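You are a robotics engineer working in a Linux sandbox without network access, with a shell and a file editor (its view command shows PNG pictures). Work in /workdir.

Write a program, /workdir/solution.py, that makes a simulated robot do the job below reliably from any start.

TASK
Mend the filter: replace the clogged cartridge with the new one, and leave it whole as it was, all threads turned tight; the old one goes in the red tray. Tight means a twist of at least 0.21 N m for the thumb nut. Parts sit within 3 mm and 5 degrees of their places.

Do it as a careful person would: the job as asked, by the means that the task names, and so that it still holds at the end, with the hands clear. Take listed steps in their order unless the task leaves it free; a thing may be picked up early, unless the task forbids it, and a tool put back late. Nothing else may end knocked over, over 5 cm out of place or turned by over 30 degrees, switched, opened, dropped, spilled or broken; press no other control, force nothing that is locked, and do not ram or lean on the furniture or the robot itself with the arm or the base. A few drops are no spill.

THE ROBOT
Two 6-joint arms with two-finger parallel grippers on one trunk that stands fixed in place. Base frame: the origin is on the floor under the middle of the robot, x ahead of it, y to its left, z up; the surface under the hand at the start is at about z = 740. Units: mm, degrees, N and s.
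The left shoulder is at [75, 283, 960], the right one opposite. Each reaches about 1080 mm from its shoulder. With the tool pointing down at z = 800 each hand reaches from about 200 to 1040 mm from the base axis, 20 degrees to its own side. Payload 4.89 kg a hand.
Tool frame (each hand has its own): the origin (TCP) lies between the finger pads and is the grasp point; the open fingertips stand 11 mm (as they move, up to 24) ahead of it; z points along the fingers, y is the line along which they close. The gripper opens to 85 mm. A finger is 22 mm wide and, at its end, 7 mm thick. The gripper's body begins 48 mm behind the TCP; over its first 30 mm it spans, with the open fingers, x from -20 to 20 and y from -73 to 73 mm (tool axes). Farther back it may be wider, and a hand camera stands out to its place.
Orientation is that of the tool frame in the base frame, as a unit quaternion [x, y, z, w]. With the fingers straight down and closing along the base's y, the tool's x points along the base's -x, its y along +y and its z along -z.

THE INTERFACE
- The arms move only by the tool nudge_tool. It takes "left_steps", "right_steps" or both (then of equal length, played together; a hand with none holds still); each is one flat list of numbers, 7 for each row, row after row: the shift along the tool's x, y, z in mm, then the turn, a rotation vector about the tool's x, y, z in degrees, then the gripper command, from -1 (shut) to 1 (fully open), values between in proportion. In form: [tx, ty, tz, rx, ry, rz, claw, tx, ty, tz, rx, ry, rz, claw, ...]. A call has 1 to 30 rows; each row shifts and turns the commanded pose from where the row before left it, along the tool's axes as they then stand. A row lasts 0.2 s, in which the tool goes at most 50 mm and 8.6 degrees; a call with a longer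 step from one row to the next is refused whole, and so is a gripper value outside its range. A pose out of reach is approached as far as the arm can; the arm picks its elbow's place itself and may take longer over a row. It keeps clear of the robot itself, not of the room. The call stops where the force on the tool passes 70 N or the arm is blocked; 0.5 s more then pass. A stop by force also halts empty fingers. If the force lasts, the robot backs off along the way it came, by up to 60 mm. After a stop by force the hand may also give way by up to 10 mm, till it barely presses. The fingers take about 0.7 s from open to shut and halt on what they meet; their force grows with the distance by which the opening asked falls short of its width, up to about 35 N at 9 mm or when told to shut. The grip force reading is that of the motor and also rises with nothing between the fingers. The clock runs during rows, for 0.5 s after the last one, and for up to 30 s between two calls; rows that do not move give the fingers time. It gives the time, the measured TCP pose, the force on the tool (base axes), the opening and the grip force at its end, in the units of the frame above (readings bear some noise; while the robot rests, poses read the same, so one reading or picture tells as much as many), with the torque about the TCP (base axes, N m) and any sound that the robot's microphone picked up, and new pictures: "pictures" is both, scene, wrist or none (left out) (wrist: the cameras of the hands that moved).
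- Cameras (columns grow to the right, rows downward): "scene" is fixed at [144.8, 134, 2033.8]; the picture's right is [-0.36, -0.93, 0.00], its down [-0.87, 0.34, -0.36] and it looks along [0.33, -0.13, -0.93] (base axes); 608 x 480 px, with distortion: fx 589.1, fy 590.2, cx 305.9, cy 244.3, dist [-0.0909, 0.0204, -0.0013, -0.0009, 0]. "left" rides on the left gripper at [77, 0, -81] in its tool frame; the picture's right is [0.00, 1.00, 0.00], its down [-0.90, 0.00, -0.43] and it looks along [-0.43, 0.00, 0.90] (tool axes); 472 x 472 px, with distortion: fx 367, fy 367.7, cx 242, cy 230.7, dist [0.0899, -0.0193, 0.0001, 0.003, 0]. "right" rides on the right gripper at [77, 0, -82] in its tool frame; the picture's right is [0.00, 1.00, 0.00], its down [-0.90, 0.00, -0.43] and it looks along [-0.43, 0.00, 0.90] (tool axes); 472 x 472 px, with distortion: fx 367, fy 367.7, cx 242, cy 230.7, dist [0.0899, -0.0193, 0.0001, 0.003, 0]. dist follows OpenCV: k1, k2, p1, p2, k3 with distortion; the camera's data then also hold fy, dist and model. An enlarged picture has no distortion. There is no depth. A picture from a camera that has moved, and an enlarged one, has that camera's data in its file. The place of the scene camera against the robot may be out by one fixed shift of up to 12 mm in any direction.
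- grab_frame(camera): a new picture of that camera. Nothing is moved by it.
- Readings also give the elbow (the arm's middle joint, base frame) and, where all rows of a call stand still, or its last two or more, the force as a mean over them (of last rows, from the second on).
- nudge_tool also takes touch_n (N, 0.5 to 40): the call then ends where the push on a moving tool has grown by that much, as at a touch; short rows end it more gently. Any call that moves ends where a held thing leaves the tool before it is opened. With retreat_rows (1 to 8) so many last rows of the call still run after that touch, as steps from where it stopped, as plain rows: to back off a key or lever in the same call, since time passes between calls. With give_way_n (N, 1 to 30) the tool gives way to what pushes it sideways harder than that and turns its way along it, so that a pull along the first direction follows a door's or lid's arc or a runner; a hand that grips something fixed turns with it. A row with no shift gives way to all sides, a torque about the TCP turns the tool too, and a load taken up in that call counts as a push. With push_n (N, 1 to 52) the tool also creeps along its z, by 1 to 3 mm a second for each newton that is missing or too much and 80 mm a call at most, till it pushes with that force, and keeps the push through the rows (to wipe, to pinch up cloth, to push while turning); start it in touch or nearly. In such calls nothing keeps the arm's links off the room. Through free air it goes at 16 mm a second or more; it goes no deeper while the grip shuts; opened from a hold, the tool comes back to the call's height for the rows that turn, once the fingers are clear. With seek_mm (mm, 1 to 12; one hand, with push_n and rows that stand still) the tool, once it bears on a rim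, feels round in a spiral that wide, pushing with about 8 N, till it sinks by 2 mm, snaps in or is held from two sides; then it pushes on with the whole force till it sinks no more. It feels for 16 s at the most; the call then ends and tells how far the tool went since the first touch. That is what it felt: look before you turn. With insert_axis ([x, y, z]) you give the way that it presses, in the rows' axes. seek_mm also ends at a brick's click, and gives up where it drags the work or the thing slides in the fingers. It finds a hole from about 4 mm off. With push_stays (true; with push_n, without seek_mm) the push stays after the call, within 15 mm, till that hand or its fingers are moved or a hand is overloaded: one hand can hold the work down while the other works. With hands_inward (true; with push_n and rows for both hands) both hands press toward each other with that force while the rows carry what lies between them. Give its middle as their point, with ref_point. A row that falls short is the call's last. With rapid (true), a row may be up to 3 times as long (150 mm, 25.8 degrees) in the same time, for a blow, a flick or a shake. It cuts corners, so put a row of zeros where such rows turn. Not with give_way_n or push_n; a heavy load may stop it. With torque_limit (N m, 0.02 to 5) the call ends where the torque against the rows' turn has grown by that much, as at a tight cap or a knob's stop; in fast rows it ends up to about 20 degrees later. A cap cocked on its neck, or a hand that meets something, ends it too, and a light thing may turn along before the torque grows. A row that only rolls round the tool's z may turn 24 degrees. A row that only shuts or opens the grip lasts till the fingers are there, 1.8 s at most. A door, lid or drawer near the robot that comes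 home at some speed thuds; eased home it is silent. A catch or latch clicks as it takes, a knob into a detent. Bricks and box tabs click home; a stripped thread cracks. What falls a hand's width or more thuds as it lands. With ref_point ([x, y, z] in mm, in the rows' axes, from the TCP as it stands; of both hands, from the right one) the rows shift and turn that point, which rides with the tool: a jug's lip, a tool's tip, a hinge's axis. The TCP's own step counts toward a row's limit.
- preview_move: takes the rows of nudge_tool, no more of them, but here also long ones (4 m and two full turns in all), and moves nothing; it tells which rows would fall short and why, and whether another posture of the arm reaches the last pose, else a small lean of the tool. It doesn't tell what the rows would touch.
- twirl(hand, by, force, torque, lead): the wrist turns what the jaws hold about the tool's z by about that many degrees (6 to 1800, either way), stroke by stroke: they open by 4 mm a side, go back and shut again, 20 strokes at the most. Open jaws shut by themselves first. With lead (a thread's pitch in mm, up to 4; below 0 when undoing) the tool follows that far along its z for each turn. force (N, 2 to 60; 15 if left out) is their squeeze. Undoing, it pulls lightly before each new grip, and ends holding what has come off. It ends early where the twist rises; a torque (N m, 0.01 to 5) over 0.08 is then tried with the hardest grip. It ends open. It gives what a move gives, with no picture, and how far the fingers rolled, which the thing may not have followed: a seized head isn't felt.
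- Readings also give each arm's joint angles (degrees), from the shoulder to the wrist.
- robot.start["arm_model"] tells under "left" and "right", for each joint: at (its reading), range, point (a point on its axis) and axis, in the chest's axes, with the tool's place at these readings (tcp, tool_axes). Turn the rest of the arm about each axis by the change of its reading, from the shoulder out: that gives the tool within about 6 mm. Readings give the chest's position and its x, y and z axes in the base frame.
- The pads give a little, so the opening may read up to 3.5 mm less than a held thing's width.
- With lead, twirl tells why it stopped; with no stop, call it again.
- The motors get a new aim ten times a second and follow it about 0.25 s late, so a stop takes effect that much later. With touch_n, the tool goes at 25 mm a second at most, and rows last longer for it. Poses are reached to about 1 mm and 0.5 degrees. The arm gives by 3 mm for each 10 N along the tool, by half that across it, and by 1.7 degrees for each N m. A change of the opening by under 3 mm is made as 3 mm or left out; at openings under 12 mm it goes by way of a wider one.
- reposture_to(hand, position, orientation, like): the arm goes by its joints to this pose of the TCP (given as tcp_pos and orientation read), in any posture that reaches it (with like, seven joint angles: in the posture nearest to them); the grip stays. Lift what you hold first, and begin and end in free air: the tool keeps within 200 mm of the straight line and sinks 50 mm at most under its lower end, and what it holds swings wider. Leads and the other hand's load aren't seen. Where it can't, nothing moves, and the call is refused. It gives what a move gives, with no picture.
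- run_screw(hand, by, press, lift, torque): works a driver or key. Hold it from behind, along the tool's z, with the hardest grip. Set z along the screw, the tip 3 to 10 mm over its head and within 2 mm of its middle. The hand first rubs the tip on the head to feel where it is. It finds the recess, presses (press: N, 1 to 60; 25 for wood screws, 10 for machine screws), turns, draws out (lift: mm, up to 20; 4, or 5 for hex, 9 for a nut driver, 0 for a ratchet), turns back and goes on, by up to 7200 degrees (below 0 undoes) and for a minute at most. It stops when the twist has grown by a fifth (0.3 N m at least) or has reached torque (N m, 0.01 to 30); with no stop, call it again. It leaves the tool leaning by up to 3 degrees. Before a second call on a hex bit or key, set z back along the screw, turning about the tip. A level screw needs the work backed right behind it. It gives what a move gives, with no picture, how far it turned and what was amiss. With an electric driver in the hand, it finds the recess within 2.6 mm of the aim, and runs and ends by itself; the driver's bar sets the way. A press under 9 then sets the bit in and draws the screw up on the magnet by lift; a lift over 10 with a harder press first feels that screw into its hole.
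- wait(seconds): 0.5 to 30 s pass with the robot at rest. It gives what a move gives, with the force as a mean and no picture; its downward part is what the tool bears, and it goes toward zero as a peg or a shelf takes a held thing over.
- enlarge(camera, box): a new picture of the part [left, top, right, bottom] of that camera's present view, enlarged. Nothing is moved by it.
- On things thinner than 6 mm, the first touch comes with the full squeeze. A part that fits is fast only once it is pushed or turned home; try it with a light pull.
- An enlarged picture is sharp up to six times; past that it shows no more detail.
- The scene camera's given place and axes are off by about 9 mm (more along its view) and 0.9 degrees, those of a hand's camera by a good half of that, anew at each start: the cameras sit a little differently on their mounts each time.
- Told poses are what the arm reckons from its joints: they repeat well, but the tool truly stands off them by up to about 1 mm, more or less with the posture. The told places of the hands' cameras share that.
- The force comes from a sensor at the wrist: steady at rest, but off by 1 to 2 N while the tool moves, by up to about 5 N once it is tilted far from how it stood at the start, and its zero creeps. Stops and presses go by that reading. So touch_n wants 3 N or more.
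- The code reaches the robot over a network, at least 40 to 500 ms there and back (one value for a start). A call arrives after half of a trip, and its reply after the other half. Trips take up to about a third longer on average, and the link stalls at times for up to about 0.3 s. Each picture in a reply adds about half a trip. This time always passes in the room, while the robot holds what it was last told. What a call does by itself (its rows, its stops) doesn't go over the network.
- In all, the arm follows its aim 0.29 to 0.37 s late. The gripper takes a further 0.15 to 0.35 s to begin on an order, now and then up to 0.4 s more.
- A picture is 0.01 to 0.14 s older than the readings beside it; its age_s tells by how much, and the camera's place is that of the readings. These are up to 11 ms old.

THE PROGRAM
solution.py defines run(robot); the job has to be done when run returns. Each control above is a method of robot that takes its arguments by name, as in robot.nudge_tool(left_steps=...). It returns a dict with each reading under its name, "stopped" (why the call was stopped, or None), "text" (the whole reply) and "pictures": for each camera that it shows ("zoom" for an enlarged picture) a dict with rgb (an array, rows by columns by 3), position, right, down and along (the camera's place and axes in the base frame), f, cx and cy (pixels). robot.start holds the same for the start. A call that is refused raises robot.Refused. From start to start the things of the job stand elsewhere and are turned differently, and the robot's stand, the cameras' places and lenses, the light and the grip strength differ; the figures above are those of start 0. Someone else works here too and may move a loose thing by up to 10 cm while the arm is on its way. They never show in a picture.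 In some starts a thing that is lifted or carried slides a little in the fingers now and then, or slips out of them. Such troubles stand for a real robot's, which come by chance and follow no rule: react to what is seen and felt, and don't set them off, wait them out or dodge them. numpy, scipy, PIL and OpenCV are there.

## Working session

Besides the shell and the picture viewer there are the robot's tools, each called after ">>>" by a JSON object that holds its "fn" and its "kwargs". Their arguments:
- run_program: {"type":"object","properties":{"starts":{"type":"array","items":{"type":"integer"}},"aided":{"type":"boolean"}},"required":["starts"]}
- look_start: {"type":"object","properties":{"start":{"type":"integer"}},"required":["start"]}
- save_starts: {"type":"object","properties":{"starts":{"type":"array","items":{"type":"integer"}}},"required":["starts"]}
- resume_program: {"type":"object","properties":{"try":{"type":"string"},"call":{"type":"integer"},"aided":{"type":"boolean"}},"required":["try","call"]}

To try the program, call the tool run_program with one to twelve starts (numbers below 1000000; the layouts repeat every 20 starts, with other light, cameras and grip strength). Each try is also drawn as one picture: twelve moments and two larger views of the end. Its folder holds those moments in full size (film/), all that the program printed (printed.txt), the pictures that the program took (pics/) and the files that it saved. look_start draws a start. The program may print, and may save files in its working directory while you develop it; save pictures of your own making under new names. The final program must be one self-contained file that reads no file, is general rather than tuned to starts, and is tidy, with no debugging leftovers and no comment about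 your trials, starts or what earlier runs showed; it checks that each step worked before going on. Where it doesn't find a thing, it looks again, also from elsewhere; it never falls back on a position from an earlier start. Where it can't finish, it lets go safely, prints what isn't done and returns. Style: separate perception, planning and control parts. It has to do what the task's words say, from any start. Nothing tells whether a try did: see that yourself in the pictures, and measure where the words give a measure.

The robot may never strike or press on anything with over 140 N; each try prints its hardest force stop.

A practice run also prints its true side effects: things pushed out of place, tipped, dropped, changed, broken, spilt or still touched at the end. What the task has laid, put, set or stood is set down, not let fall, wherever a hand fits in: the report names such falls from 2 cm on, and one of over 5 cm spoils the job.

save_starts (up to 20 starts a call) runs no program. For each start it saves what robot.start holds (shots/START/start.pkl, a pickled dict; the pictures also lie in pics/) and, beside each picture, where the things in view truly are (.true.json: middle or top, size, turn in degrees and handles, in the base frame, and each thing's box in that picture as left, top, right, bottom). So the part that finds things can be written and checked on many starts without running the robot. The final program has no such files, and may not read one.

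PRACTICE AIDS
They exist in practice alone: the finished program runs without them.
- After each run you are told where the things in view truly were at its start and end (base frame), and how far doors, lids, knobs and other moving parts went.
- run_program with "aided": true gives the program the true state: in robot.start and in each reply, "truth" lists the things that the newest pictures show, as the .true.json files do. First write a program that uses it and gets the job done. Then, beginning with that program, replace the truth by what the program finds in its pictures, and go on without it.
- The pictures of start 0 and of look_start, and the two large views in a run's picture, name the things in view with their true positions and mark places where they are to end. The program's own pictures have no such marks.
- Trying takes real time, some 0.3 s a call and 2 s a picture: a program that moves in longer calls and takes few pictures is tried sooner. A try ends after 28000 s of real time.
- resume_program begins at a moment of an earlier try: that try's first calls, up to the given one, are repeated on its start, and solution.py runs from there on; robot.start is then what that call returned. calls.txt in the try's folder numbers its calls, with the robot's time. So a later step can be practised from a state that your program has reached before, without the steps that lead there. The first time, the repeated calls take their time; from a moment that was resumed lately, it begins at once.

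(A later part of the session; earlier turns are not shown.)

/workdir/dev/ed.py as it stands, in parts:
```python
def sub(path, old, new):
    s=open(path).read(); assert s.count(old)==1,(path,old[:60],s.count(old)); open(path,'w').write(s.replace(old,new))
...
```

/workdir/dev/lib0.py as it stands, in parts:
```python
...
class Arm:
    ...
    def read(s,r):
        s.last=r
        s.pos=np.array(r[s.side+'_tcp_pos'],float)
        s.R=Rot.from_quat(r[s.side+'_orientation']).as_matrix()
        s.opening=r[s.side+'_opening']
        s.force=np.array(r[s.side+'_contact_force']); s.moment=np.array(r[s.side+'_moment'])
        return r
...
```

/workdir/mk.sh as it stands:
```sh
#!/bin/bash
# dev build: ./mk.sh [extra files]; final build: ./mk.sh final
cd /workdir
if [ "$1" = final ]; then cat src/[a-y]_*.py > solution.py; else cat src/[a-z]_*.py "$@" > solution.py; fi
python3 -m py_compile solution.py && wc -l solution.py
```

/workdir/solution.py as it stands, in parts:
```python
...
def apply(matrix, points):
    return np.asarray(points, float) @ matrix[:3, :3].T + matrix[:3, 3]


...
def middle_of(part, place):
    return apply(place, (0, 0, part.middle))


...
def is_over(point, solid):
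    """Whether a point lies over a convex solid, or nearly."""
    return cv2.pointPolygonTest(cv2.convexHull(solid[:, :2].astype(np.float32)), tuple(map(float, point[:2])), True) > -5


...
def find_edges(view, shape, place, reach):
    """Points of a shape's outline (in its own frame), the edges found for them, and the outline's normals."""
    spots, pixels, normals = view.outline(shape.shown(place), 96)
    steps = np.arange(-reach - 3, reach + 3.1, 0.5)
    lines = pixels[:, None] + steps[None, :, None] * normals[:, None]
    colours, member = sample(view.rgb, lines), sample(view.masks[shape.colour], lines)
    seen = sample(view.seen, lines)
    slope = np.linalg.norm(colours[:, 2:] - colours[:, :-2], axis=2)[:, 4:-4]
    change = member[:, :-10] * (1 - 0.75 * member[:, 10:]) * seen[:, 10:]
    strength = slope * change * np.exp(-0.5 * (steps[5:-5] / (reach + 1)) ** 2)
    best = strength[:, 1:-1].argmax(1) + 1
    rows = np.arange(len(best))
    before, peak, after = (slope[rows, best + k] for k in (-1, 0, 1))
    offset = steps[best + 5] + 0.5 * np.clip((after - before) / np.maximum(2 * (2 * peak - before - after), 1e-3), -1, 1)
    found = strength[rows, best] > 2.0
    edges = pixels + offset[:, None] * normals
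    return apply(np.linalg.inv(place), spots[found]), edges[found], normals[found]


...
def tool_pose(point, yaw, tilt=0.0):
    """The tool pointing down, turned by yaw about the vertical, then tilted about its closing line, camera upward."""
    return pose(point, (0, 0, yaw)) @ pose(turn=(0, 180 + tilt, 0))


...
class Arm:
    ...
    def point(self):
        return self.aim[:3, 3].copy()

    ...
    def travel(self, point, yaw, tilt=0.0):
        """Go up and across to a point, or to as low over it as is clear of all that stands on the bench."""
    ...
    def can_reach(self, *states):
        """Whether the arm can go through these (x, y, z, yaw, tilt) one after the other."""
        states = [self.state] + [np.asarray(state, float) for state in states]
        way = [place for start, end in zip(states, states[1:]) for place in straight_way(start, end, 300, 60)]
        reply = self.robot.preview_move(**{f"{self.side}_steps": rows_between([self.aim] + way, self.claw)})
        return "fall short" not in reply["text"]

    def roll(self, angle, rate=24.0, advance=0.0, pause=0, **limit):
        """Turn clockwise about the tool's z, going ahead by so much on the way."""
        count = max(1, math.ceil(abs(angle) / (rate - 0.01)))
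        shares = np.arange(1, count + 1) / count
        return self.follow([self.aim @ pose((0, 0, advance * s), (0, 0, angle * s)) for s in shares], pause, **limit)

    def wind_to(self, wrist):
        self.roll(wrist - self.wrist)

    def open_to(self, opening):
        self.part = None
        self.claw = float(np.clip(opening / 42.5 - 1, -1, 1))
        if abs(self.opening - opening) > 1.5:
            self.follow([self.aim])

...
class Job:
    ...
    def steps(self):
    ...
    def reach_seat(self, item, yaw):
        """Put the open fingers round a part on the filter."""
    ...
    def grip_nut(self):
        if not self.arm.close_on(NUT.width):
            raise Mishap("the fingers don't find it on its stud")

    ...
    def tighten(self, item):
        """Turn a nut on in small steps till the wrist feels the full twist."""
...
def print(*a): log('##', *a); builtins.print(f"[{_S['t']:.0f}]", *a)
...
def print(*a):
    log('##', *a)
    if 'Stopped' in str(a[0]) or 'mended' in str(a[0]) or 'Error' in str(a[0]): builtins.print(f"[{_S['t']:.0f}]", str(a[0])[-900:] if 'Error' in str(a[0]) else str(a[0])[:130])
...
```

```bash
cd /workdir; cat src/c_plan.py; cat src/d_arm.py
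```

```text
# ---------------------------------------------------------------------------------------------
# Planning
# ---------------------------------------------------------------------------------------------

YAW_RANGE = 125.0  # the wrist can take any yaw within this, anywhere over the bench
TRAVEL = 195.0     # heights over the bench top: of an empty hand's TCP on its way,
CARRY = 157.0      # of a carried thing's underside,
OVERVIEW = 330.0   # and of the TCP for a wide view
TIP_FROM, TIP_TO = 60.0, -30.0  # the tool's tilts before and after a quarter turn of what it holds


def tool_pose(point, yaw, tilt=0.0):
    """The tool pointing down, turned by yaw about the vertical, then tilted about its closing line, camera upward."""
    return pose(point, (0, 0, yaw)) @ pose(turn=(0, 180 + tilt, 0))


def forward(yaw):
    """The level direction in which the tool's x, and its camera, stand out."""
    return tool_pose((0, 0, 0), yaw)[:3, 0]


def rows_between(poses, claw):
    """The flat list of rows that leads the tool through these poses."""
    rows = []
    for before, after in zip(poses, poses[1:]):
        change = np.linalg.inv(before) @ after
        rows += [*change[:3, 3], *Rotation.from_matrix(change[:3, :3]).as_rotvec(degrees=True), claw]
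    return [float(value) for value in rows]


def straight_way(start, end, step, turn=8.0, pivot=(0, 0, 0)):
    """Poses from one (x, y, z, yaw, tilt) to another, without the first; the pivot, a tool's point, goes straight."""
    first, last = (np.r_[apply(tool_pose(state[:3], *state[3:]), pivot), state[3:]] for state in (start, end))
    change = last - first
    count = max(1, math.ceil(np.linalg.norm(change[:3]) / step), math.ceil(np.linalg.norm(change[3:]) / turn))
    return [tool_pose(state[:3], *state[3:]) @ pose(np.negative(pivot))
            for state in np.linspace(first, last, count + 1)[1:]]


def yaws_like(yaw, period):
    """The yaws that are as good as this one and that the wrist can take."""
    return [yaw + k * period for k in range(-24, 25) if abs(yaw + k * period) <= YAW_RANGE]


def nearest(options, wanted):
    return min(options, key=lambda option: abs(option - wanted))


def postures(part, level):
    """The ways in which a part can rest at this level with its middle over the origin, in lists of like ones."""
    def resting(turn, yaws):
        turned = pose(turn=turn) @ pose((0, 0, -part.middle))
        return [pose((0, 0, level - bottom_of(part, turned)), (0, 0, yaw)) @ turned for yaw in yaws]

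    if part is TRAY:
        return [resting((0, 0, 0), range(0, 90, 10))]
    if part is BAR:
        return [resting((0, 0, 0), range(0, 180, 10)), resting((90, 0, 0), range(0, 180, 5))]
    if part is SLEEVE:  # it is the same either way up
        return [resting((0, 0, 0), [0]), resting((0, 90, 0), range(0, 180, 10))]
    return [resting((0, 0, 0), [0]), resting((0, 180, 0), [0]), resting((0, 90, 0), range(0, 360, 15))]


@lru_cache
def hand_points(opening):
    """Points on the hand's surface, in the tool's frame; those behind the fingers lie a little proud of it."""
    inner, tip = opening / 2, fingertip(opening)
    flank = [(inner, tip), (inner + 7, tip), (inner + 12, tip - 22), (inner + 19, tip - 34), (inner + 27, -28)]
    fingers = [(x, side * y, z) for x in (-11, 0, 11) for y, z in flank for side in (-1, 1)]
    body = [(x, y, -45) for x in range(-24, 25, 12) for y in range(-78, 79, 12)]
    camera = [(x, y, -58) for x in range(36, 109, 12) for y in range(-24, 25, 12)]
    wrist = [cylinder(44 if z < 170 else 62, -z, -z - 12)[::2] for z in range(76, 340, 24)]
    return np.concatenate([fingers, body, camera, *wrist])


@dataclass(frozen=True, eq=False)
class Grasp:
    point: np.ndarray  # of the TCP
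    yaw: float
    tilt: float
    width: float       # of the part between the fingers
    opening: float     # of the fingers on their way down
    plain: bool        # it takes an upright part from above, the way it is needed for fitting

    def is_like(self, other):
        return max(np.linalg.norm(self.point - other.point), abs(self.yaw - other.yaw), abs(self.tilt - other.tilt)) < 6


def plan_grasp(part, place, yaw, tilt=0, margin=16, shift=0, depth=12):
    """The grasp of a part at this yaw and tilt, shifted forward so far, with the fingertips so deep below its middle.

    A tilted finger takes it with its lower corner.
    """
    if is_upright(place) and (tilt, shift, depth) == (0, 0, 12):
        return Grasp(place[:3, 3] + part.grip * UP, yaw, tilt, part.width, part.width + margin, True)
    middle, across = middle_of(part, place), tool_pose((0, 0, 0), yaw)[:3, 1]
    spread = (apply(place, part.hull) - middle) @ across
    tip = middle + across * (spread.min() + spread.max()) / 2 - UP * min(depth, middle[2] - bottom_of(part, place) - 2)
    tip += forward(yaw) * (shift + np.sign(tilt) * (-2.5 if is_lying(place) else 1))
    width = np.ptp(spread)
    point = apply(tool_pose(tip, yaw, tilt), (11 * np.sign(tilt), 0, -fingertip(width)))
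    return Grasp(point, yaw, tilt, width, min(85, width + margin), False)


def grasp_options(part, place, wanted, relief, failed):
    """The ways to take a part, the best first. A lying one is best taken by its sides, with its underside forward."""
    if part is BAR:
        yaws = yaws_like(heading(place[:3, 0]), 180)
    elif is_upright(place) or is_inverted(place):
        yaws = yaws_like(wanted, 15)
    else:
        wanted = heading(place[:3, 2])
        yaws = yaws_like(wanted, 90 if is_lying(place) else 180)
    options = []
    for yaw, tilt, margin, shift, depth in product(yaws, (0, 25, -25, 45), (16, 7), (0, -1, 1), (12, 3)):
        grasp = plan_grasp(part, place, yaw, tilt, margin, shift * (40 if part is BAR else 7), depth)
        clash = relief.clash(apply(tool_pose(grasp.point, yaw, tilt), hand_points(round(grasp.opening))))
        cost = 40 * math.log1p(clash / 2) + 0.08 * abs(yaw - wanted) + 0.6 * abs(tilt) + 12 * abs(shift) - margin - depth
        cost += 12 * (abs(grasp.width - part.width) > 1.5) + 80 * sum(map(grasp.is_like, failed))
        options.append((cost, grasp))
    return [grasp for _, grasp in sorted(options, key=lambda option: option[0])]


def can_be_tipped(part, place, yaw):
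    """Whether a toppled part, held at this yaw, can be stood up by quarter turns about the fingers' closing line."""
    return part is not BAR and (is_inverted(place) or (is_lying(place) and abs(place[:3, 2] @ forward(yaw)) > 0.9))


def bench_spots(middle):
    """A grid of places on the bench round this one."""
    spots = np.array([middle + (ahead, aside, 0) for ahead in range(-110, 131, 10) for aside in range(-250, 251, 10)])
    return spots[spots[:, 0] > 345]


def parking_spots(part, middle, yaw, relief):
    """Free places for a part that leave room for the hand, the best first."""
    spots = bench_spots(middle)
    length = np.ptp(part.hull[:, 0]) - part.width
    spine = np.linspace(-length / 2, length / 2, 5)[:, None] * forward(yaw)
    room = relief.room(spots[:, None] + spine).min(1) - part.width / 2
    clash = relief.clash(spots[:, None] + apply(tool_pose((part.grip - 8) * UP, yaw), hand_points(85)))
    merit = np.minimum(room, 55) - 0.1 * np.linalg.norm(spots - middle - (90, 0, 0), axis=1)
    return [spots[k] for k in np.argsort(-merit) if room[k] > 20 and not clash[k]]


def turning_spots(middle, relief):
    """Places and yaws where the hand has room to swing sideways for a quarter turn, the best first."""
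    spots = bench_spots(middle)
    options = []
    for yaw in (-90, 90, -115, 115):
        swept = np.concatenate([apply(tool_pose(10 * UP, yaw, tilt), hand_points(85)[::3] * (1.2, 1.2, 1))
                                for tilt in (TIP_FROM, 0, TIP_TO)])
        clash = relief.clash(spots[:, None] + swept)
        room = relief.room(spots[:, None] + np.linspace(-60, 40, 5)[:, None] * forward(yaw)).min(1)
        merit = np.minimum(room, 75) - 0.05 * np.linalg.norm(spots - middle, axis=1) - 0.1 * abs(yaw)
        options += [(merit[k], spots[k], yaw) for k in np.flatnonzero((room > 50) & (clash == 0))]
    return [option[1:] for option in sorted(options, key=lambda option: -option[0])]


def search_views(near):
    """Places on the bench to look at, each with a yaw: first this one from three sides, then ever farther from it."""
    views = [(np.array([x, y]), yaw) for y in range(-600, 601, 240)
             for x, yaw in ((370, 0), (370, math.copysign(90, y)), (580, 0), (780, 0))]
    return [(near, yaw) for yaw in (0, -90, 90)] + sorted(views, key=lambda view: np.linalg.norm(view[0] - near[:2]))

# ---------------------------------------------------------------------------------------------
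# Control of one arm
# ---------------------------------------------------------------------------------------------


class Mishap(Exception):
    """A step went wrong in a way that another try may put right."""


class NotFound(Mishap):
    """A thing isn't seen anywhere."""


class Failure(Exception):
    """The job can't go on."""


class Arm:
    """One arm. Rows act on the commanded pose, so that pose is kept here as the aim."""

    def __init__(self, robot, side):
        self.robot, self.side = robot, side
        self.outward = 1 if side == "left" else -1
        model = robot.start["arm_model"][side]
        self.roll_sign = np.sign(np.dot(model["axis"][-1], model["tool_axes"][2]))
        self.roll_limit = model["range"][-1][1] - 10
        self.mount = np.eye(4)  # the camera's true pose against its told one
        self.frame = None       # the filter's frame as this arm reckons it
        self.part = None        # what the fingers hold,
        self.hold = None        # its pose in the tool's frame,
        self.width = 0.0        # and their opening round it
        self.claw = 1.0
        self._read(robot.start)
        self.aim = self.tool.copy()

    def _read(self, reply):
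        self.tool = pose(reply[f"{self.side}_tcp_pos"])
        self.tool[:3, :3] = Rotation.from_quat(reply[f"{self.side}_orientation"]).as_matrix()
        self.opening = reply[f"{self.side}_opening"]
        self.lift_force = reply[f"{self.side}_contact_force"][2]
        self.twist = reply[f"{self.side}_moment"][2]  # grows as the hand meets resistance turning clockwise
        self.wrist = self.roll_sign * reply[f"{self.side}_joint angles"][-1]  # grows clockwise from above

    @property
    def state(self):
        """The aim as (x, y, z, yaw, tilt), with the yaw counted the way the wrist is wound."""
        yaw = wrap(heading(self.aim[:3, 1]) - 90 + self.wrist) - self.wrist
        pointing = tool_pose((0, 0, 0), yaw)[:3, :3].T @ self.aim[:3, 2]
        return np.r_[self.aim[:3, 3], yaw, math.degrees(math.atan2(pointing[0], pointing[2]))]

    @property
    def point(self):
        return self.aim[:3, 3].copy()

    @property
    def bench(self):
        return BENCH if self.frame is None else self.frame[2, 3]

    @property
    def load(self):
        """The pose of the held part."""
        return self.tool @ self.hold

    @property
    def underside(self):
        """The height of the held part's lowest point."""
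        return bottom_of(self.part, self.load)

    def _nudge(self, poses, **options):
        reply = self.robot.nudge_tool(**{f"{self.side}_steps": rows_between([self.aim] + poses, self.claw)}, **options)
        self._read(reply)
        stopped = reply["stopped"]
        if "left the tool" in (stopped or "") or (self.part and self.opening < self.width - 7):
            self.part, self.aim = None, self.tool.copy()
            raise Mishap("it slipped out of the fingers")
        return stopped

    def follow(self, poses, pause=0, **limit):
        """Lead the aim through these poses. Tells whether the given limit, a touch or a torque, ended the way early."""
        poses = list(poses) + [poses[-1]] * pause
        for first in range(0, len(poses), 30):
            chunk = poses[first:first + 30]
            if self._nudge(chunk, **limit):
                self.aim = self.tool.copy()
                if not limit:
                    raise Mishap("the arm was held up")
                return True
            self.aim = chunk[-1].copy()
        return False

    def go(self, point, yaw=None, tilt=None, step=45.0, pivot=(0, 0, 0), pause=0, **limit):
        start = self.state
        end = np.r_[point, start[3] if yaw is None else yaw, start[4] if tilt is None else tilt]
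        return self.follow(straight_way(start, end, step, pivot=pivot), pause, **limit)

    def rise(self, by, **options):
        return self.go(self.point + by * UP, **options)

    def travel(self, point, yaw, tilt=0.0):
        """Go up and across to a point, or to as low over it as is clear of all that stands on the bench."""
        clear = self.bench + TRAVEL
        if self.part:
            clear = max(clear - 12, self.bench + CARRY + self.tool[2, 3] - self.underside)
        if self.point[2] < clear - 3:
            self.rise(clear - self.point[2], step=18 if self.part else 30)
        target = np.r_[point[:2], max(clear, point[2])]
        for _ in range(3):
            self.go(target, yaw, tilt, step=25 if self.part else 45)
            self.aim = self.tool.copy()
            if np.linalg.norm(self.point - target) < 3:
                return
        raise Mishap("the arm doesn't get there")

    def carry(self, point, yaw):
        """Bring the load's middle over a point, with the tool tilted as it is."""
        tilt = round(self.state[4] / 5) * 5
        self.travel(point - apply(tool_pose((0, 0, 0), yaw, tilt), middle_of(self.part, self.hold)) * (1, 1, 0), yaw, tilt)

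    def settle(self, point, offset=(0, 0, 0)):
        """In free air, bring a point of the tool's frame closely over this point, going by the readings."""
        for _ in range(2):
            error = (point - apply(self.tool, offset)) * (1, 1, 0)
            if np.linalg.norm(error) < 0.6:
                return
            self.aim[:2, 3] = self.tool[:2, 3]
            self.go(self.point + error, step=10)

    def can_reach(self, *states):
        """Whether the arm can go through these (x, y, z, yaw, tilt) one after the other."""
        states = [self.state] + [np.asarray(state, float) for state in states]
        way = [place for start, end in zip(states, states[1:]) for place in straight_way(start, end, 300, 60)]
        reply = self.robot.preview_move(**{f"{self.side}_steps": rows_between([self.aim] + way, self.claw)})
        return "fall short" not in reply["text"]

    def roll(self, angle, rate=24.0, advance=0.0, pause=0, **limit):
        """Turn clockwise about the tool's z, going ahead by so much on the way."""
        count = max(1, math.ceil(abs(angle) / (rate - 0.01)))
        shares = np.arange(1, count + 1) / count
        return self.follow([self.aim @ pose((0, 0, advance * s), (0, 0, angle * s)) for s in shares], pause, **limit)

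    def wind_to(self, wrist):
        self.roll(wrist - self.wrist)

    def open_to(self, opening):
        self.part = None
        self.claw = float(np.clip(opening / 42.5 - 1, -1, 1))
        if abs(self.opening - opening) > 1.5:
            self.follow([self.aim])

    def close_on(self, width, slack=4.0):
        """Shut the fingers; tells whether they hold something about as wide as this."""
        self.claw = -1.0
        self.follow([self.aim])
        self.width = self.opening
        return -slack < self.opening - width < slack - 1.5

    def seek(self, width):
        """Let the held part feel its way off a rim and into its seat."""
        self._nudge([self.aim] * 2, push_n=6, seek_mm=width)
        self.aim = self.tool.copy()

    def look(self, past_load=False):
        picture = self.robot.grab_frame(camera=self.side)["pictures"][self.side]
        view = View(picture, self.tool, self.opening, self.mount)
        if past_load and self.part:
            view.hide(apply(self.load, self.part.hull))
        return view

    def regauge(self, way=-UP, offsets=(0, 6, 12, 18)):
        """Look how the load sits in the fingers, in which it may have slid; gives how far it has shifted."""
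        before, hold = self.hold, gauge(self.look(), self.part, self.hold, way, offsets)
        if hold is None:
            return math.inf
        self.hold = hold
        return np.linalg.norm((hold - before)[:3, 3])

    def lower(self, level, clear):
        """Lower the load, by touch from the clear height on; gives how far it stays over the level."""
        if self.underside > clear + 5:
            self.rise(clear - self.underside, step=15)
        if self.underside > level + 15:
            self.regauge()
        touched = self.underside > level + 15 and self.rise(level + 6 - self.underside, step=5, touch_n=4)
        tips = apply(self.tool, (0, 0, fingertip(self.width)))[2]
        if not (touched or self.rise(min(level - 22 - self.underside, level - 5 - tips), step=2, touch_n=4)):
            raise Mishap("it doesn't come to bear")
        if abs(self.underside - level) > 2:
            self.regauge()
        return self.underside - level

    def release(self):
        self.open_to(self.width + 16)
        self.rise(70, step=15)

    def knock_over(self):
        """Let go of a part that stands on its edge, and push it over with one finger."""
        top = apply(self.load, self.part.hull)[:, 2].max()
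        self.open_to(72)
        self.rise(top - 7 + fingertip(72) - self.tool[2, 3], step=5)
        self.go(self.point + 48 * self.aim[:3, 1] * (1, 1, 0), step=4, touch_n=10)
        self.rise(70, step=15)

    def tip_over(self, part, place, yaw):
        """Give a part that rests between the fingers a quarter turn, its forward side down; ends holding it."""
        self.open_to(part.width + 5)
        point = plan_grasp(part, place, yaw, TIP_FROM).point
        if self.go(point, yaw, TIP_FROM, step=5, pivot=(0, 0, fingertip(part.width)), touch_n=12):
            raise Mishap("the hand has no room to tilt")
        if not self.close_on(part.width):
            raise Mishap("the fingers lost it while tilting")
        self.part, self.hold = part, np.linalg.inv(self.tool) @ place
        pivot = middle_of(part, self.hold)
        swing = np.linalg.norm(part.hull - part.middle * UP, axis=1).max()
        self.rise(self.bench + swing + 15 - apply(self.aim, pivot)[2], step=8)
        point = apply(tool_pose(apply(self.aim, pivot), yaw, TIP_TO), -pivot)
        if self.go(point, yaw, TIP_TO, pivot=pivot, touch_n=12):
            raise Mishap("the hand has no room to tilt")
        self.lower(self.bench, self.bench + 40)
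```

```bash
cd /workdir; cat src/e_job.py
```

```text
# ---------------------------------------------------------------------------------------------
# The job
# ---------------------------------------------------------------------------------------------

TIGHT = 0.36         # the twist that the nuts are given,
TIGHT_ENOUGH = 0.28  # and the least that will do if the fingers slip: a third more than is asked
TRIES = 12


@dataclass(eq=False)
class Item:
    """A loose part of the filter, and what is known of it."""
    part: Part
    seat: tuple               # in the filter's frame
    rim: float                # height of the first thing that it may meet on its way down to the seat
    seated: bool = True
    place: np.ndarray = None  # its pose where it was last known to be, off its seat
    spot: np.ndarray = None   # a free place on the bench for it
    in_doubt: bool = False    # it has to be put down and taken afresh before it is fitted
    failed: list = field(default_factory=list)  # grasps that didn't get it
    not_at: list = field(default_factory=list)  # points where a close look didn't bear out a sighting
    rise: float = 0.0         # of a nut: how far up its thread it is,
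    free_run: float = 0.0     # and the turn from its seat that its thread is known to last
    alarms: int = 0           # how often a picture has gone against what the hand felt

    def heeds_alarm(self):
        """A picture that goes against the feel of the hand is believed, but not time after time."""
        self.alarms += 1
        return self.alarms <= 2


class Job:
    def __init__(self, robot):
        self.left, self.right = Arm(robot, "left"), Arm(robot, "right")
        self.arm = self.right   # the one at work
        self.main = self.right  # the one on the tray's side
        self.in_hand = None     # the item that is being handled
        self.nuts = [Item(NUT, (side * STUD_OFFSET, 0, NUT_SEAT), STUD_TIP) for side in (-1, 1)]
        self.bar = Item(BAR, (0, 0, BAR_SEAT), STUD_TIP)
        self.lid = Item(LID, (0, 0, LID_SEAT), LID_SEAT + 8)
        self.sleeve = Item(SLEEVE, (0, 0, SEAT), SEAT + 60)
        self.old = Item(OLD, (0, 0, SEAT), SEAT + 12)
        self.new = Item(NEW, (0, 0, SEAT), SEAT + 12, seated=False)
        self.tray = Item(TRAY, (0, 0, 0), 0, seated=False)
        self.items = self.nuts + [self.bar, self.lid, self.sleeve, self.old, self.new, self.tray]

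    def steps(self):
        first, second = self.nuts
        return [
            ("find the filter, the tray and the new cartridge", self.survey),
            ("take the first nut off", self.handle, first, self.park),
            ("take the second nut off", self.handle, second, self.park),
            ("take the bar off", self.handle, self.bar, self.park),
            ("take the lid off", self.handle, self.lid, self.park),
            ("take the sleeve off", self.handle, self.sleeve, self.park),
            ("put the clogged cartridge in the tray", self.handle, self.old, self.put_in_tray),
            ("fit the new cartridge", self.handle, self.new, self.fit),
            ("fit the sleeve", self.handle, self.sleeve, self.fit),
            ("fit the lid", self.handle, self.lid, self.fit),
            ("fit the bar", self.handle, self.bar, self.fit),
            ("screw the first nut on", self.handle, first, self.screw_on),
            ("screw the second nut on", self.handle, second, self.screw_on),
            ("tighten the second nut", self.tighten, second),
            ("tighten the first nut", self.tighten, first),
            ("try the second nut again", self.tighten, second),
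            ("check the filter and the tray", self.check),
        ]

    # Sharing the bench between the arms

    def rest(self, arm):
        middle = 0 if self.main.frame is None else self.main.frame[1, 3]
        point = np.array([430, arm.outward * max(420, arm.outward * middle + 350), arm.bench + OVERVIEW])
        if np.linalg.norm(arm.point - point) > 20:
            arm.travel(point, 0)

    def other(self, arm):
        return self.left if arm is self.right else self.right

    def use(self, arm):
        self.rest(self.other(arm))
        self.arm = arm
        return arm

    def arm_for(self, point):
        """The arm with a load; else the main one, unless the point lies well over on the other one's side."""
        if self.arm.part:
            return self.arm
        leeway = np.interp(point[0], (650, 750), (150, 0))
        return self.main if self.main.outward * point[1] > -leeway else self.other(self.main)

    def seat_yaw(self, arm):
        """The yaw at which the fingers pass between the posts."""
        return nearest(yaws_like(heading(arm.frame[:3, 0]), 180), -90 * arm.outward)

    def where(self, item):
        return self.arm.frame @ pose(item.seat) if item.seated else item.place

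    def solids(self, without):
        """The convex pieces of all that is known to stand on the bench."""
        result = [apply(self.arm.frame, piece) for piece in BASE_PIECES]
        for item in self.items:
            if item is not without and self.where(item) is not None:
                result += [apply(self.where(item), piece)
                           for piece in (TRAY_PIECES if item is self.tray else [item.part.hull])]
        return result

    # Finding things

    def overlook(self, arm, point, yaw=0):
        """A wide view of the bench round this point, from as high as the arm can get there; or None."""
        self.use(arm)
        for height in (OVERVIEW, OVERVIEW - 40):
            place = np.array([max(point[0], 370), point[1], arm.bench + height])
            if arm.can_reach((*place, yaw, 0)):
                arm.travel(place, yaw)
                if not arm.part:
                    arm.open_to(85)
                return arm.look(past_load=True)
        return None

    def survey(self):
        middle = self.find_filter()
        for arm in (self.left, self.right):
            self.measure_filter(self.use(arm), middle)
            middle = arm.frame[:3, 3]
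        self.tray.place = pose(middle + (0, -250, 0))
        self.search(self.tray)
        self.main = self.left if self.tray.place[1, 3] > middle[1] else self.right
        self.new.place = pose(middle - (0, 200 * self.main.outward, 0))
        self.search(self.new)
        self.new.spot = self.new.place[:3, 3]

    def find_filter(self):
        for point, yaw in search_views(np.array([500, 0])):
            view = self.overlook(self.left if point[1] >= 0 else self.right, point, yaw)
            pair = view and find_nut_pair(view, BENCH)
            if pair:
                return (pair[0] + pair[1]) / 2
        raise Failure("the filter wasn't found")

    def measure_filter(self, arm, middle):
        """Look at the nuts from all round and touch the bar: that places both the filter and the hand's camera."""
        sightings = []
        for yaws in ((0, -120, -45, 45, 120, 0), (20, -100, -25, 65, 100, -20)):
            for yaw, height in zip(yaws, (255, 200, 225, 200, 225, 195)):
                arm.travel(np.r_[middle[:2], BENCH + height], yaw)
                view = arm.look()
                pair = find_nut_pair(view, BENCH)
                if pair:
                    sightings.append((view, pair))
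            if len(sightings) >= 5:
                _, frame, error = calibrate(sightings, BENCH)
                if error < 0.8:
                    break
        else:
            raise Failure("the nuts weren't seen well enough")
        arm.travel(frame[:3, 3], heading(frame[:3, 0]) - 90)
        arm.open_to(30)
        top = NUT_SEAT + fingertip(30)
        if not (arm.rise(top + 8 - TRAVEL, step=5, touch_n=4) or arm.rise(-30, step=2, touch_n=4)):
            raise Failure("the bar wasn't felt")
        arm.mount, arm.frame, _ = calibrate(sightings, arm.tool[2, 3] - top)
        arm.rise(TRAVEL - top, step=20)
        arm.open_to(85)

    def sight(self, view, item):
        """The best (score, place) that this view gives for a loose item, on the bench or else on top of something."""
        part, bench = item.part, self.arm.bench
        view.ignore_paper(bench)
        twins = [self.where(other)[:3, 3] for other in self.items if other is not item and other.part is part]
        around = cylinder(np.ptp(part.hull[:, 0]) / 2 + 15, 0, 0)

        def likelihood(place):
            """A little for standing upright and near where it was, and against having been sought there in vain."""
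            point = middle_of(part, place)[:2]
            return (0.03 * is_upright(place) - 0.0002 * np.linalg.norm(point - item.place[:2, 3])
                    - 0.08 * sum(np.linalg.norm(point - other[:2]) < 40 for other in item.not_at))

        def sightings(level, is_borne):
            def plausible(place):
                point = np.r_[middle_of(part, place)[:2], level]
                return is_borne(point) and all(np.linalg.norm((point - twin)[:2]) > 20 for twin in twins)

            return [(score + likelihood(place), place) for rests in postures(part, level)
                    for score, place in locate(view, part, rests, plausible=plausible)]

        found = sightings(bench, lambda point: view.share("bench", point + around) > 0.2)
        if item is not self.tray and all(score < 0.8 for score, _ in found):
            for solid in self.solids(item):
                if np.ptp(solid, axis=0)[:2].min() > 20:
                    found += sightings(solid[:, 2].max(), lambda point: is_over(point, solid))
        return max(found, key=lambda sighting: sighting[0], default=(0, None))

    def search(self, item):
        """Look for an item where it is expected, and then all over the bench; gives the view that shows it.

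        A poor sighting is believed only when many views have given no better one.
        """
        best = (0, None, None)
        for count, (point, yaw) in enumerate(search_views(item.place[:3, 3])):
            view = self.overlook(self.arm_for(point), point, yaw)
            if view is not None:
                best = max(best, (*self.sight(view, item), view), key=lambda sighting: sighting[0])
            if best[0] > max(0.55, 0.76 - 0.02 * count):
                _, item.place, view = best
                return view
        raise NotFound(f"the {item.part.name} isn't seen anywhere")

    def free_rooms(self, item, *asides):
        """Looks at the bench in front of the filter, so far to the arm's side; gives each middle and its relief."""
        arm = self.arm
        for aside in asides:
            middle = arm.frame[:3, 3] + (-90, aside * arm.outward, 0)
            view = self.overlook(arm, middle)
            if view is not None:
                own = [apply(self.where(item), item.part.hull)]
                yield middle, Relief(view, arm.bench, middle, self.solids(item), own)

    def choose_spot(self, item):
        arm, yaw = self.arm, self.seat_yaw(self.arm)
        for middle, relief in self.free_rooms(item, 130, 380, -150):
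            for spot in parking_spots(item.part, middle, yaw, relief)[:40:4]:
                if arm.can_reach((*spot + item.part.grip * UP, yaw, 0)):
                    return spot
        raise Failure(f"there is no room to put the {item.part.name} down")

    def choose_turning_spot(self, item):
        for middle, relief in self.free_rooms(item, 330, 130, -200):
            for spot, yaw in turning_spots(middle, relief)[:200:10]:
                if self.arm.can_reach(*((*spot + 25 * UP, yaw, tilt) for tilt in (0, TIP_FROM, TIP_TO))):
                    return spot, yaw
        raise Failure(f"there is no room to stand the {item.part.name} up")

    # Taking things

    def handle(self, item, put):
        """Take an item from wherever it is and put it where it belongs, anew after each mishap."""
        self.in_hand = item
        vain_searches = 0
        for _ in range(TRIES):
            try:
                if self.arm.part is None:
                    self.take(item)
                if put != self.park and item.in_doubt:
                    self.park(item)
                    self.take(item)
                put(item)
                return
            except Mishap as mishap:
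                print(f"The {item.part.name}: {mishap}.")
                self.recover(item, mishap)
                vain_searches += isinstance(mishap, NotFound)
                if vain_searches > 1:
                    break
        raise Failure(f"the {item.part.name} couldn't be handled")

    def recover(self, item, mishap):
        """Work out where to go on from."""
        arm = self.arm
        if arm.part is None and arm.claw == -1:
            item.seated, item.place = False, pose(np.r_[arm.point[:2], arm.bench])
            arm.open_to(item.part.width + 16)
        elif arm.part is None and isinstance(mishap, NotFound):
            item.seated = True
        item.in_doubt = item.seated or arm.part is not None

    def take(self, item):
        if not item.seated:
            self.take_loose(item)
        if item.seated:
            self.use(self.main)
            if item.spot is None:
                item.spot = self.choose_spot(item)
            self.take_from_seat(item)
            item.seated, item.place = False, self.arm.load
            self.arm.rise(20, step=8)

    def reach_seat(self, item, yaw):
        """Put the open fingers round a part on the filter."""
        arm = self.use(self.main)
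        point = apply(arm.frame, item.seat) + (item.part.grip + item.rise) * UP
        arm.travel(point, yaw)
        arm.open_to(item.part.width + 26)
        if arm.go(point, step=5, touch_n=6):
            raise Mishap("the hand met something over the filter")
        return arm

    def grip(self, part, place, grasp):
        """Shut the fingers on a part, with the hand about at the planned grasp; tells whether it is seen to sit so."""
        arm = self.arm
        if not arm.close_on(grasp.width, 4 if grasp.plain else 10):
            raise Mishap("the fingers missed it")
        arm.part, arm.hold = part, np.linalg.inv(tool_pose(grasp.point, grasp.yaw, grasp.tilt)) @ place
        arm.hold = pose(apply(np.linalg.inv(arm.tool), grasp.point) * (1, 0, 1)) @ arm.hold
        return arm.regauge(forward(grasp.yaw), (0, -6, 6, -12, 12)) < 6

    def take_from_seat(self, item):
        if item.part is NUT:
            self.unscrew(item)
        else:
            grasp = plan_grasp(item.part, self.where(item), self.seat_yaw(self.arm))
            self.reach_seat(item, grasp.yaw)
            self.grip(item.part, self.where(item), grasp)

    def choose_grasp(self, item, relief):
        options = grasp_options(item.part, item.place, self.seat_yaw(self.arm), relief, item.failed)
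        return next((grasp for grasp in options[:24] if self.arm.can_reach((*grasp.point, grasp.yaw, grasp.tilt))), options[0])

    def approach(self, item, view):
        """Look at a loose item closely and bring the open hand over it; gives the grasp to take it with."""
        part, rough = item.part, middle_of(item.part, item.place)
        arm = self.use(self.arm_for(rough))
        relief = Relief(view, arm.bench, rough, self.solids(item), [apply(item.place, part.hull)])
        yaw = self.choose_grasp(item, relief).yaw
        hover = rough + (part.grip - part.middle + 75) * UP
        clash = relief.clash(apply(tool_pose(hover - 10 * UP, yaw), hand_points(85)))
        hover[2] += np.clip(arm.bench + TRAVEL - hover[2], 0, clash)
        arm.travel(hover, yaw)
        arm.open_to(85)
        if arm.go(hover, step=5, touch_n=6):
            raise Mishap("the hand met something on its way down")
        score, place = self.sight(arm.look(), item)
        if score < 0.5 or np.linalg.norm((middle_of(part, place) - rough)[:2]) > 25:
            item.not_at.append(rough)
            raise Mishap("it isn't where it was seen")
        item.place = place
        grasp = self.choose_grasp(item, relief)
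        if grasp.tilt or abs(grasp.yaw - yaw) > 20:
            arm.travel(grasp.point, grasp.yaw, grasp.tilt)
        arm.open_to(grasp.opening)
        return grasp

    def pick(self, item, grasp):
        """Lower the open hand to a grasp, letting a touch near the end pass, and lift the item a little."""
        arm, point = self.arm, grasp.point
        item.failed.append(grasp)
        arm.go(np.r_[point[:2], arm.point[2]], grasp.yaw, grasp.tilt, step=10)
        if arm.go(point, step=5, touch_n=6):
            if arm.point[2] > point[2] + 5:
                raise Mishap("the hand met something on its way down")
            arm.rise(1.5)
        if not self.grip(item.part, item.place, grasp) and grasp.plain and item.heeds_alarm():
            arm.open_to(grasp.opening)
            raise Mishap("it doesn't sit in the fingers as it should")
        item.failed, item.not_at = [], []
        arm.rise(20, step=8)

    def take_loose(self, item):
        """Take an item from where it is seen, unless that is its seat.

        One that has toppled, or that is hemmed in, is first brought into the open and stood up.
        """
        part = item.part
        for _ in range(6):
            view = self.search(item)
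            if np.linalg.norm(item.place[:2, 3] - apply(self.arm.frame, item.seat)[:2]) < 6 and is_upright(item.place):
                item.seated = item.in_doubt = True
                return
            grasp = self.approach(item, view)
            if grasp.plain:
                item.in_doubt = item.place[2, 3] > self.arm.bench + 10
                self.pick(item, grasp)
                return
            print(f"The {part.name} has to be brought into the open or stood up.")
            if can_be_tipped(part, item.place, grasp.yaw):
                spot, yaw = self.choose_turning_spot(item)
                self.pick(item, self.approach(item, self.search(item)))
                self.stand_up(item, spot, yaw)
            else:
                self.pick(item, grasp)
                item.spot = None
                self.park(item)
        raise Mishap("it doesn't stand up")

    def stand_up(self, item, spot, yaw):
        arm, part = self.arm, item.part
        arm.carry(spot, yaw)
        arm.lower(arm.bench, arm.bench + 30)
        for _ in range(2):
            place = pose((arm.bench - arm.underside) * UP) @ arm.load
            if not can_be_tipped(part, place, yaw) or place[:3, 2] @ forward(yaw) > 0.5:
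                break
            arm.tip_over(part, place, yaw)
        item.place = arm.load
        arm.release()

    # Putting things down

    def park(self, item):
        arm, yaw = self.arm, self.seat_yaw(self.arm)
        if item.spot is None or not arm.can_reach((*item.spot + item.part.grip * UP, yaw, 0)):
            item.spot = self.choose_spot(item)
        arm.carry(item.spot, yaw)
        if arm.lower(arm.bench, arm.bench + 80) > 6:
            item.spot = None
            raise Mishap("something is in the way where it was to be put down")
        item.place = arm.load
        if item.part is BAR and is_lying(item.place):
            arm.knock_over()
        else:
            arm.release()

    def put_in_tray(self, item):
        arm = self.arm
        arm.travel(self.tray.place[:3, 3] + (50, 0, 0), 0)
        score, place = self.sight(arm.look(past_load=True), self.tray)
        if score > 0.6:
            self.tray.place = place
        else:
            self.search(self.tray)
        arm.travel(self.tray.place[:3, 3], 0)
        gap = arm.lower(arm.bench + TRAY_FLOOR, arm.bench + 55)
        if abs(gap) > 5 or arm.look(past_load=True).share("red", arm.load[:3, 3] + cylinder(32, 0, 0)) < 0.7:
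            raise Mishap("it isn't on the tray's floor")
        item.place = arm.load
        arm.release()

    def insert(self, item, level):
        """Bring the load down on to its seat, till its underside is at this height over the bench."""
        arm = self.arm
        seat = apply(arm.frame, item.seat)
        level, rim = arm.bench + level, arm.bench + item.rim
        arm.travel(seat, self.seat_yaw(arm))
        arm.regauge()
        over = seat - arm.tool[:3, :3] @ arm.hold[:3, 3]
        if arm.underside > rim + 30:
            arm.go(np.r_[over[:2], arm.point[2] + rim + 25 - arm.underside], step=15)
        if not arm.go(np.r_[over[:2], arm.point[2] + rim + 5 - arm.underside], step=5, touch_n=4):
            arm.settle(seat, arm.hold[:3, 3])
        gap = arm.lower(level, arm.underside)
        for width in (3, 5):
            if gap > 2.5:
                arm.seek(width)
                gap = arm.lower(level, arm.underside)
        if not -5 < gap < 2.5:
            raise Mishap(f"it comes to rest {abs(gap):.0f} mm off the height of its seat")
        item.seated = True

    def fit(self, item):
        self.insert(item, item.seat[2])
        self.arm.release()
        if not self.are_seated(item) and item.heeds_alarm():
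            raise Mishap("it isn't seen on its seat")

    def are_seated(self, *items):
        """Look at the filter from the front, where its parts stand out against the bench."""
        arm = self.arm
        arm.travel(arm.frame[:3, 3] - (10, 0, 0), 0)
        arm.open_to(85)
        view = arm.look()
        return all([is_at(view, item.part, self.where(item)) for item in items])

    # The nuts

    def grip_nut(self):
        if not self.arm.close_on(NUT.width):
            raise Mishap("the fingers don't find it on its stud")

    def unscrew(self, item):
        """Undo a nut stroke by stroke, till a light pull lifts it."""
        arm = self.reach_seat(item, 0)
        turned = 0.0
        for _ in range(14):
            arm.wind_to(arm.roll_limit)
            idle = arm.lift_force
            self.grip_nut()
            stroke = arm.wrist + arm.roll_limit
            arm.roll(-stroke, advance=-stroke / 360 * PITCH)
            item.rise = min(THREAD_LENGTH, item.rise + stroke / 360 * PITCH)
            arm.rise(3.5, step=2, pause=2)
            if arm.lift_force > idle - 3.5:
                arm.part, arm.hold = NUT, np.linalg.inv(tool_pose(NUT.grip * UP, 0))
                return
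            turned += stroke
            item.free_run = max(item.free_run, turned)
            arm.rise(-3.5, step=2)
            arm.open_to(NUT.width + 10)
        raise Failure("a nut doesn't come off")

    def screw_on(self, item):
        """Set a nut on its stud and run it down till it bears on the bar."""
        arm = self.arm
        self.insert(item, NUT_SEAT + THREAD_LENGTH)
        item.rise = THREAD_LENGTH
        seat = apply(arm.frame, item.seat) + NUT.grip * UP
        arm.rise(-1.2, step=2)
        turned = 0.0
        for _ in range(14):
            stroke = arm.roll_limit - arm.wrist
            quick = turned + stroke < item.free_run + 20
            advance = min(stroke / 360 * PITCH, item.rise)
            before = arm.wrist
            bears = arm.roll(stroke, 24 if quick else 7, advance, torque_limit=0.15 if quick else 0.08)
            turned += arm.wrist - before
            item.rise -= advance
            arm.open_to(NUT.width + 10)
            if bears and turned < item.free_run - 90:
                raise Mishap("it binds on its thread")
            if bears:
                item.rise = 0.0
                return
            arm.go(seat + item.rise * UP)
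            arm.wind_to(-arm.roll_limit)
            self.grip_nut()
        raise Mishap("it doesn't run down")

    def tighten(self, item):
        """Turn a nut on in small steps till the wrist feels the full twist."""
        arm = self.reach_seat(item, 90 * -self.main.outward)
        for _ in range(3):
            arm.wind_to(-100)
            arm.roll(0, pause=2)
            idle, twist, firm_steps = arm.twist, 0.0, 0
            self.grip_nut()
            while twist < TIGHT and firm_steps < 10 and arm.wrist < 100:
                arm.roll(float(np.clip((TIGHT - twist) / 0.06, 1.5, 5)), pause=2)
                twist = arm.twist - idle
                firm_steps += twist > TIGHT_ENOUGH
            arm.open_to(NUT.width + 16)
            if firm_steps:
                return
        raise Failure("a nut doesn't come tight")

    # The end

    def is_in_tray(self, item):
        return abs(middle_of(item.part, np.linalg.inv(self.tray.place) @ item.place)[:2]).max() < 60

    def check(self):
        """See that the clogged cartridge is still in the tray, and the filter whole."""
        self.search(self.tray)
        self.search(self.old)
        if not self.is_in_tray(self.old):
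            self.handle(self.old, self.put_in_tray)
        self.use(self.main)
        if not self.are_seated(self.bar, *self.nuts):
            raise Failure("the filter doesn't look whole")

    def let_go(self):
        if self.arm.part:
            self.park(self.in_hand)
        elif self.arm.claw == -1:
            self.arm.open_to(self.arm.opening + 16)


def run(robot):
    job = Job(robot)
    steps = job.steps()
    troubles = (Failure, Mishap, robot.Refused)
    try:
        while steps:
            _, step, *arguments = steps[0]
            step(*arguments)
            del steps[0]
        print("The filter is mended.")
    except troubles as reason:
        print(f"Stopped: {reason}. Not done: {'; '.join(step[0] for step in steps)}.")
        with suppress(*troubles):
            job.let_go()
    for arm in (job.arm, job.other(job.arm)):
        with suppress(*troubles):
            job.rest(arm)
```

```bash
cd /workdir; cat src/z_dev.py; echo ------; cat dev/x2.py; echo -----; cat dev/ed.py; ls runs | tail -5; awk 'length>120{print FILENAME": "FNR": "length}' src/[a-e]*.py; python3 -m pyflakes --version
```

```text
# ======== development only ========
import builtins, pickle, traceback, time as _time
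np.set_printoptions(suppress=True, precision=2, linewidth=250)
_log = open('log.txt', 'w')
_S = dict(n=0, t=0.0, calls=0, truth=[])
def log(*a): builtins.print(*a, file=_log, flush=True)
def print(*a): log('##', *a); builtins.print(f"[{_S['t']:.0f}]", *a)
def _wrap(owner, name, show=lambda r: r, before=None):
    f = getattr(owner, name) if owner else globals()[name]
    def g(*a, **k):
        if before: log('>>', name, before(*a, **k))
        r = f(*a, **k)
        if show: log('  =', name, show(r))
        return r
    setattr(owner, name, g) if owner else globals().__setitem__(name, g)
class _Robot:
    def __init__(s, r): s.r = r; s.start = r.start; s.Refused = r.Refused
    def __getattr__(s, name):
        def f(**k):
            _S['calls'] += 1
            r = getattr(s.r, name)(**k)
            _S['t'] = r.get('clock', _S['t']); _S['last'] = r if name == 'grab_frame' else _S.get('last')
            if 'left_contact_force' in r: _S['read'] = r
            if name == 'preview_move' and 'short' in r['text']: log('    preview', r['text'][:200].replace('\n', ' | '))
            if name == 'nudge_tool':
                for l in r['text'].split('\n'):
                    if 'sound' in l or 'hear' in l: log('    SOUND', l[:150])
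            return r
        return f
_follow = Arm.follow
def _state(s): return f"#{_S['calls']} t{_S['t']:.0f} {s.side[0]} {s.tool[:3,3]} yaw {s.state[3]:.0f} tilt {s.state[4]:.0f} w {s.wrist:.0f} d {(s.aim-s.tool)[:3,3]} op {s.opening} F {_S['read'][s.side+'_contact_force']} Mz {s.twist} {(_S['read']['stopped'] or '').split('):')[-1][:40]}"
def _f(s, poses, pause=0, **limit):
    try: return _follow(s, poses, pause, **limit)
    finally: log('   ', _state(s), limit or '')
Arm.follow = _f
_seek = Arm.seek
def _sk(s, w):
    try: return _seek(s, w)
    finally: log('    SEEK', _state(s), (_S['read']['stopped'] or '').split('):')[-1][40:])
Arm.seek = _sk
_vinit = View.__init__
def _vi(s, picture, tool, opening, mount):
    _vinit(s, picture, tool, opening, mount)
    _S['n'] += 1; truth = _S['last'].get('truth', [])
    p = dict(picture); p.update(tcp=tool[:3, 3], R=tool[:3, :3], opening=opening, mount=mount, truth=truth)
    pickle.dump(p, open(f"v{_S['n']:03d}.pkl", 'wb'))
    log(f"    VIEW v{_S['n']:03d} #{_S['calls']}", '; '.join(f"{t['name'].split()[0][:3]}{t['name'].split()[-1][:3]} {np.array(t['centre']).astype(int).tolist()}" + (f" tilt {t['tilt']}" if t['tilt'] else '') for t in truth if 'centre' in t and t['name'] != 'leaflet' and np.linalg.norm(np.array(t['centre'][:2]) - tool[:2, 3]) < 130))
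View.__init__ = _vi
_pl = lambda T: None if T is None else f"{T[:3,3]} z-axis {T[:3,2]} yaw {heading(T[:3,0]):.1f}"
_gauge = gauge; _is_at = is_at
def gauge(view, part, hold, way, offsets):
    r = _gauge(view, part, hold, way, offsets); log('  = gauge', part.name, 'was', hold[:3, 3], 'now', None if r is None else r[:3, 3]); return r
def is_at(view, part, place):
    score, found = slide_fit(view, part, place)
    log(f'  = is_at {part.name} score {score:.2f} off {(found - place)[:3, 3]}')
    return _is_at(view, part, place)
_wrap(None, 'calibrate', lambda r: f"mount {r[0][:3,3]} frame {_pl(r[1])} err {r[2]:.2f}")
_wrap(Job, 'choose_grasp', lambda g: f'yaw {g.yaw:.0f} tilt {g.tilt} width {g.width:.0f} open {g.opening:.0f} plain {g.plain}')
_wrap(Job, 'sight', lambda r: f'{r[0]:.2f} {_pl(r[1])}')
_wrap(Arm, 'lower', lambda r: round(r, 1))
for _n in ('choose_spot', 'choose_turning_spot'): _wrap(Job, _n)
for _n in ('take', 'park', 'put_in_tray', 'insert', 'screw_on', 'tighten', 'stand_up'): _wrap(Job, _n, None, lambda s, item, *a, **k: item.part.name)
_run = run
def run(robot):
    try: _run(_Robot(robot))
    except Exception: print(traceback.format_exc()[-900:])
    builtins.print('time', _S['t'], 'calls', _S['calls'])
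------

_steps1=Job.steps
def _steps2(self):
    if abs(self.right.robot.start['right_tcp_pos'][0]-547.9)>1: return _steps1(self)
    def curve():
        arm=self.reach_seat(self.nuts[0],90); arm.wind_to(60); arm.roll(0,pause=2); idle=arm.twist; self.grip_nut(); out=[]
        for k in range(30): arm.roll(-2,pause=2); out.append(round(arm.twist-idle,2))
        log('UNDO',idle,out); out=[]
        for k in range(70):
            arm.roll(2,pause=2); out.append(round(arm.twist-idle,2))
            if k in (20,25,30,35,40,50,60,69):
                w=arm.wrist; v=arm.look(); log('YAW',k,w,[t['yaw'] for t in _S['last']['truth'] if t['name']=='thumb nut'])
        log('DO',idle,out); arm.open_to(46); arm.look(); arm.wind_to(60); self.grip_nut(); out=[]
        for k in range(40): arm.roll(-2,pause=2); out.append(round(arm.twist-idle,2))
        log('UNDO',idle,out); arm.open_to(46); self.tighten(self.nuts[0]); arm.look(); log('YAW',[t['yaw'] for t in _S['last']['truth'] if t['name']=='thumb nut'])
        self.tighten(self.nuts[1]); arm.look(); log('YAW',[t['yaw'] for t in _S['last']['truth'] if t['name']=='thumb nut'])
    return [('s',self.survey),('c',curve)]
Job.steps=_steps2
-----
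def sub(path, old, new):
    s=open(path).read(); assert s.count(old)==1,(path,old[:60],s.count(old)); open(path,'w').write(s.replace(old,new))
def between(path, a, b, new):
    s=open(path).read(); i=s.index(a); j=s.index(b,i) if b else len(s); open(path,'w').write(s[:i]+new+s[j:])
A,B,C,D,J,Z=('/workdir/src/'+n+'.py' for n in ('a_head','b_see','c_plan','d_arm','e_job','z_dev'))
018_start47
018_start48
018_start49
018_start50
018_start51
src/a_head.py: 135: 121
src/b_see.py: 156: 121
src/c_plan.py: 119: 121
src/d_arm.py: 118: 123
src/e_job.py: 309: 127
python3.13: No module named pyflakes
```

```bash
cd /workdir; PYTHONPATH=dev python3 - <<'EOF'
from ed import *
sub(A,'''    return cv2.pointPolygonTest(cv2.convexHull(solid[:, :2].astype(np.float32)), tuple(map(float, point[:2])), True) > -5
''','''    footprint = cv2.convexHull(solid[:, :2].astype(np.float32))
    return cv2.pointPolygonTest(footprint, tuple(map(float, point[:2])), True) > -5
''')
sub(B,'''    offset = steps[best + 5] + 0.5 * np.clip((after - before) / np.maximum(2 * (2 * peak - before - after), 1e-3), -1, 1)
''','''    between = (after - before) / np.maximum(2 * (2 * peak - before - after), 1e-3)
    offset = steps[best + 5] + 0.5 * np.clip(between, -1, 1)
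''')
sub(C,'''        cost = 40 * math.log1p(clash / 2) + 0.08 * abs(yaw - wanted) + 0.6 * abs(tilt) + 12 * abs(shift) - margin - depth
        cost += 12 * (abs(grasp.width - part.width) > 1.5) + 80 * sum(map(grasp.is_like, failed))
''','''        cost = 40 * math.log1p(clash / 2) + 0.08 * abs(yaw - wanted) + 0.6 * abs(tilt) + 12 * abs(shift)
        cost += 12 * (abs(grasp.width - part.width) > 1.5) + 80 * sum(map(grasp.is_like, failed)) - margin - depth
''')
sub(D,'''        self.travel(point - apply(tool_pose((0, 0, 0), yaw, tilt), middle_of(self.part, self.hold)) * (1, 1, 0), yaw, tilt)
''','''        offset = apply(tool_pose((0, 0, 0), yaw, tilt), middle_of(self.part, self.hold))
        self.travel(point - offset * (1, 1, 0), yaw, tilt)
''')
sub(J,'''        return next((grasp for grasp in options[:24] if self.arm.can_reach((*grasp.point, grasp.yaw, grasp.tilt))), options[0])
''','''        within_reach = (grasp for grasp in options[:24] if self.arm.can_reach((*grasp.point, grasp.yaw, grasp.tilt)))
        return next(within_reach, options[0])
''')
EOF
./mk.sh final; awk 'length>120{print FILENAME": "FNR": "length}' solution.py
python3 - <<'EOF'
import ast,re,collections
src=open('/workdir/solution.py').read(); t=ast.parse(src)
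used=collections.Counter()
for n in ast.walk(t):
    if isinstance(n,ast.Name) and isinstance(n.ctx,ast.Load): used[n.id]+=1
    if isinstance(n,ast.Attribute) and isinstance(n.ctx,ast.Load): used[n.attr]+=1
for n in ast.walk(t):
    if isinstance(n,(ast.FunctionDef,ast.ClassDef)) and not used[n.name] and not n.name.startswith('__'): print('unused def',n.name)
    if isinstance(n,ast.Name) and isinstance(n.ctx,ast.Store) and not used[n.id] and n.id!='_': print('unused name',n.id,n.lineno)
    if isinstance(n,ast.Attribute) and isinstance(n.ctx,ast.Store) and not used[n.attr]: print('unused attr',n.attr,n.lineno)
    if isinstance(n,(ast.Import,ast.ImportFrom)):
        for a in n.names:
            if not used[a.asname or a.name]: print('unused import',a.name)
    if isinstance(n,ast.FunctionDef):
        loads={m.id for m in ast.walk(n) if isinstance(m,ast.Name) and isinstance(m.ctx,ast.Load)}
        for a in n.args.args:
            if a.arg not in loads and a.arg not in('self',): print('unused arg',n.name,a.arg)
        for m in ast.walk(n):
            if isinstance(m,ast.Name) and isinstance(m.ctx,ast.Store) and m.id not in loads and m.id!='_': print('unused local',n.name,m.id)
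EOF
cat > dev/x7.py <<'EOF'

_steps1=Job.steps
def _steps2(self):
    def curve():
        for nut in self.nuts:
            arm=self.reach_seat(nut,-90); arm.wind_to(60); arm.roll(0,pause=2); idle=arm.twist; self.grip_nut(); out=[]
            for k in range(16): arm.roll(-1.5,pause=2); out.append(round(arm.twist-idle,2))
            print('UNDO',idle,out); arm.open_to(46); self.tighten(nut)
    return _steps1(self)+[('c',curve)]
Job.steps=_steps2
EOF
./mk.sh dev/x7.py
```

```text
1463 solution.py
unused def run
1542 solution.py
```

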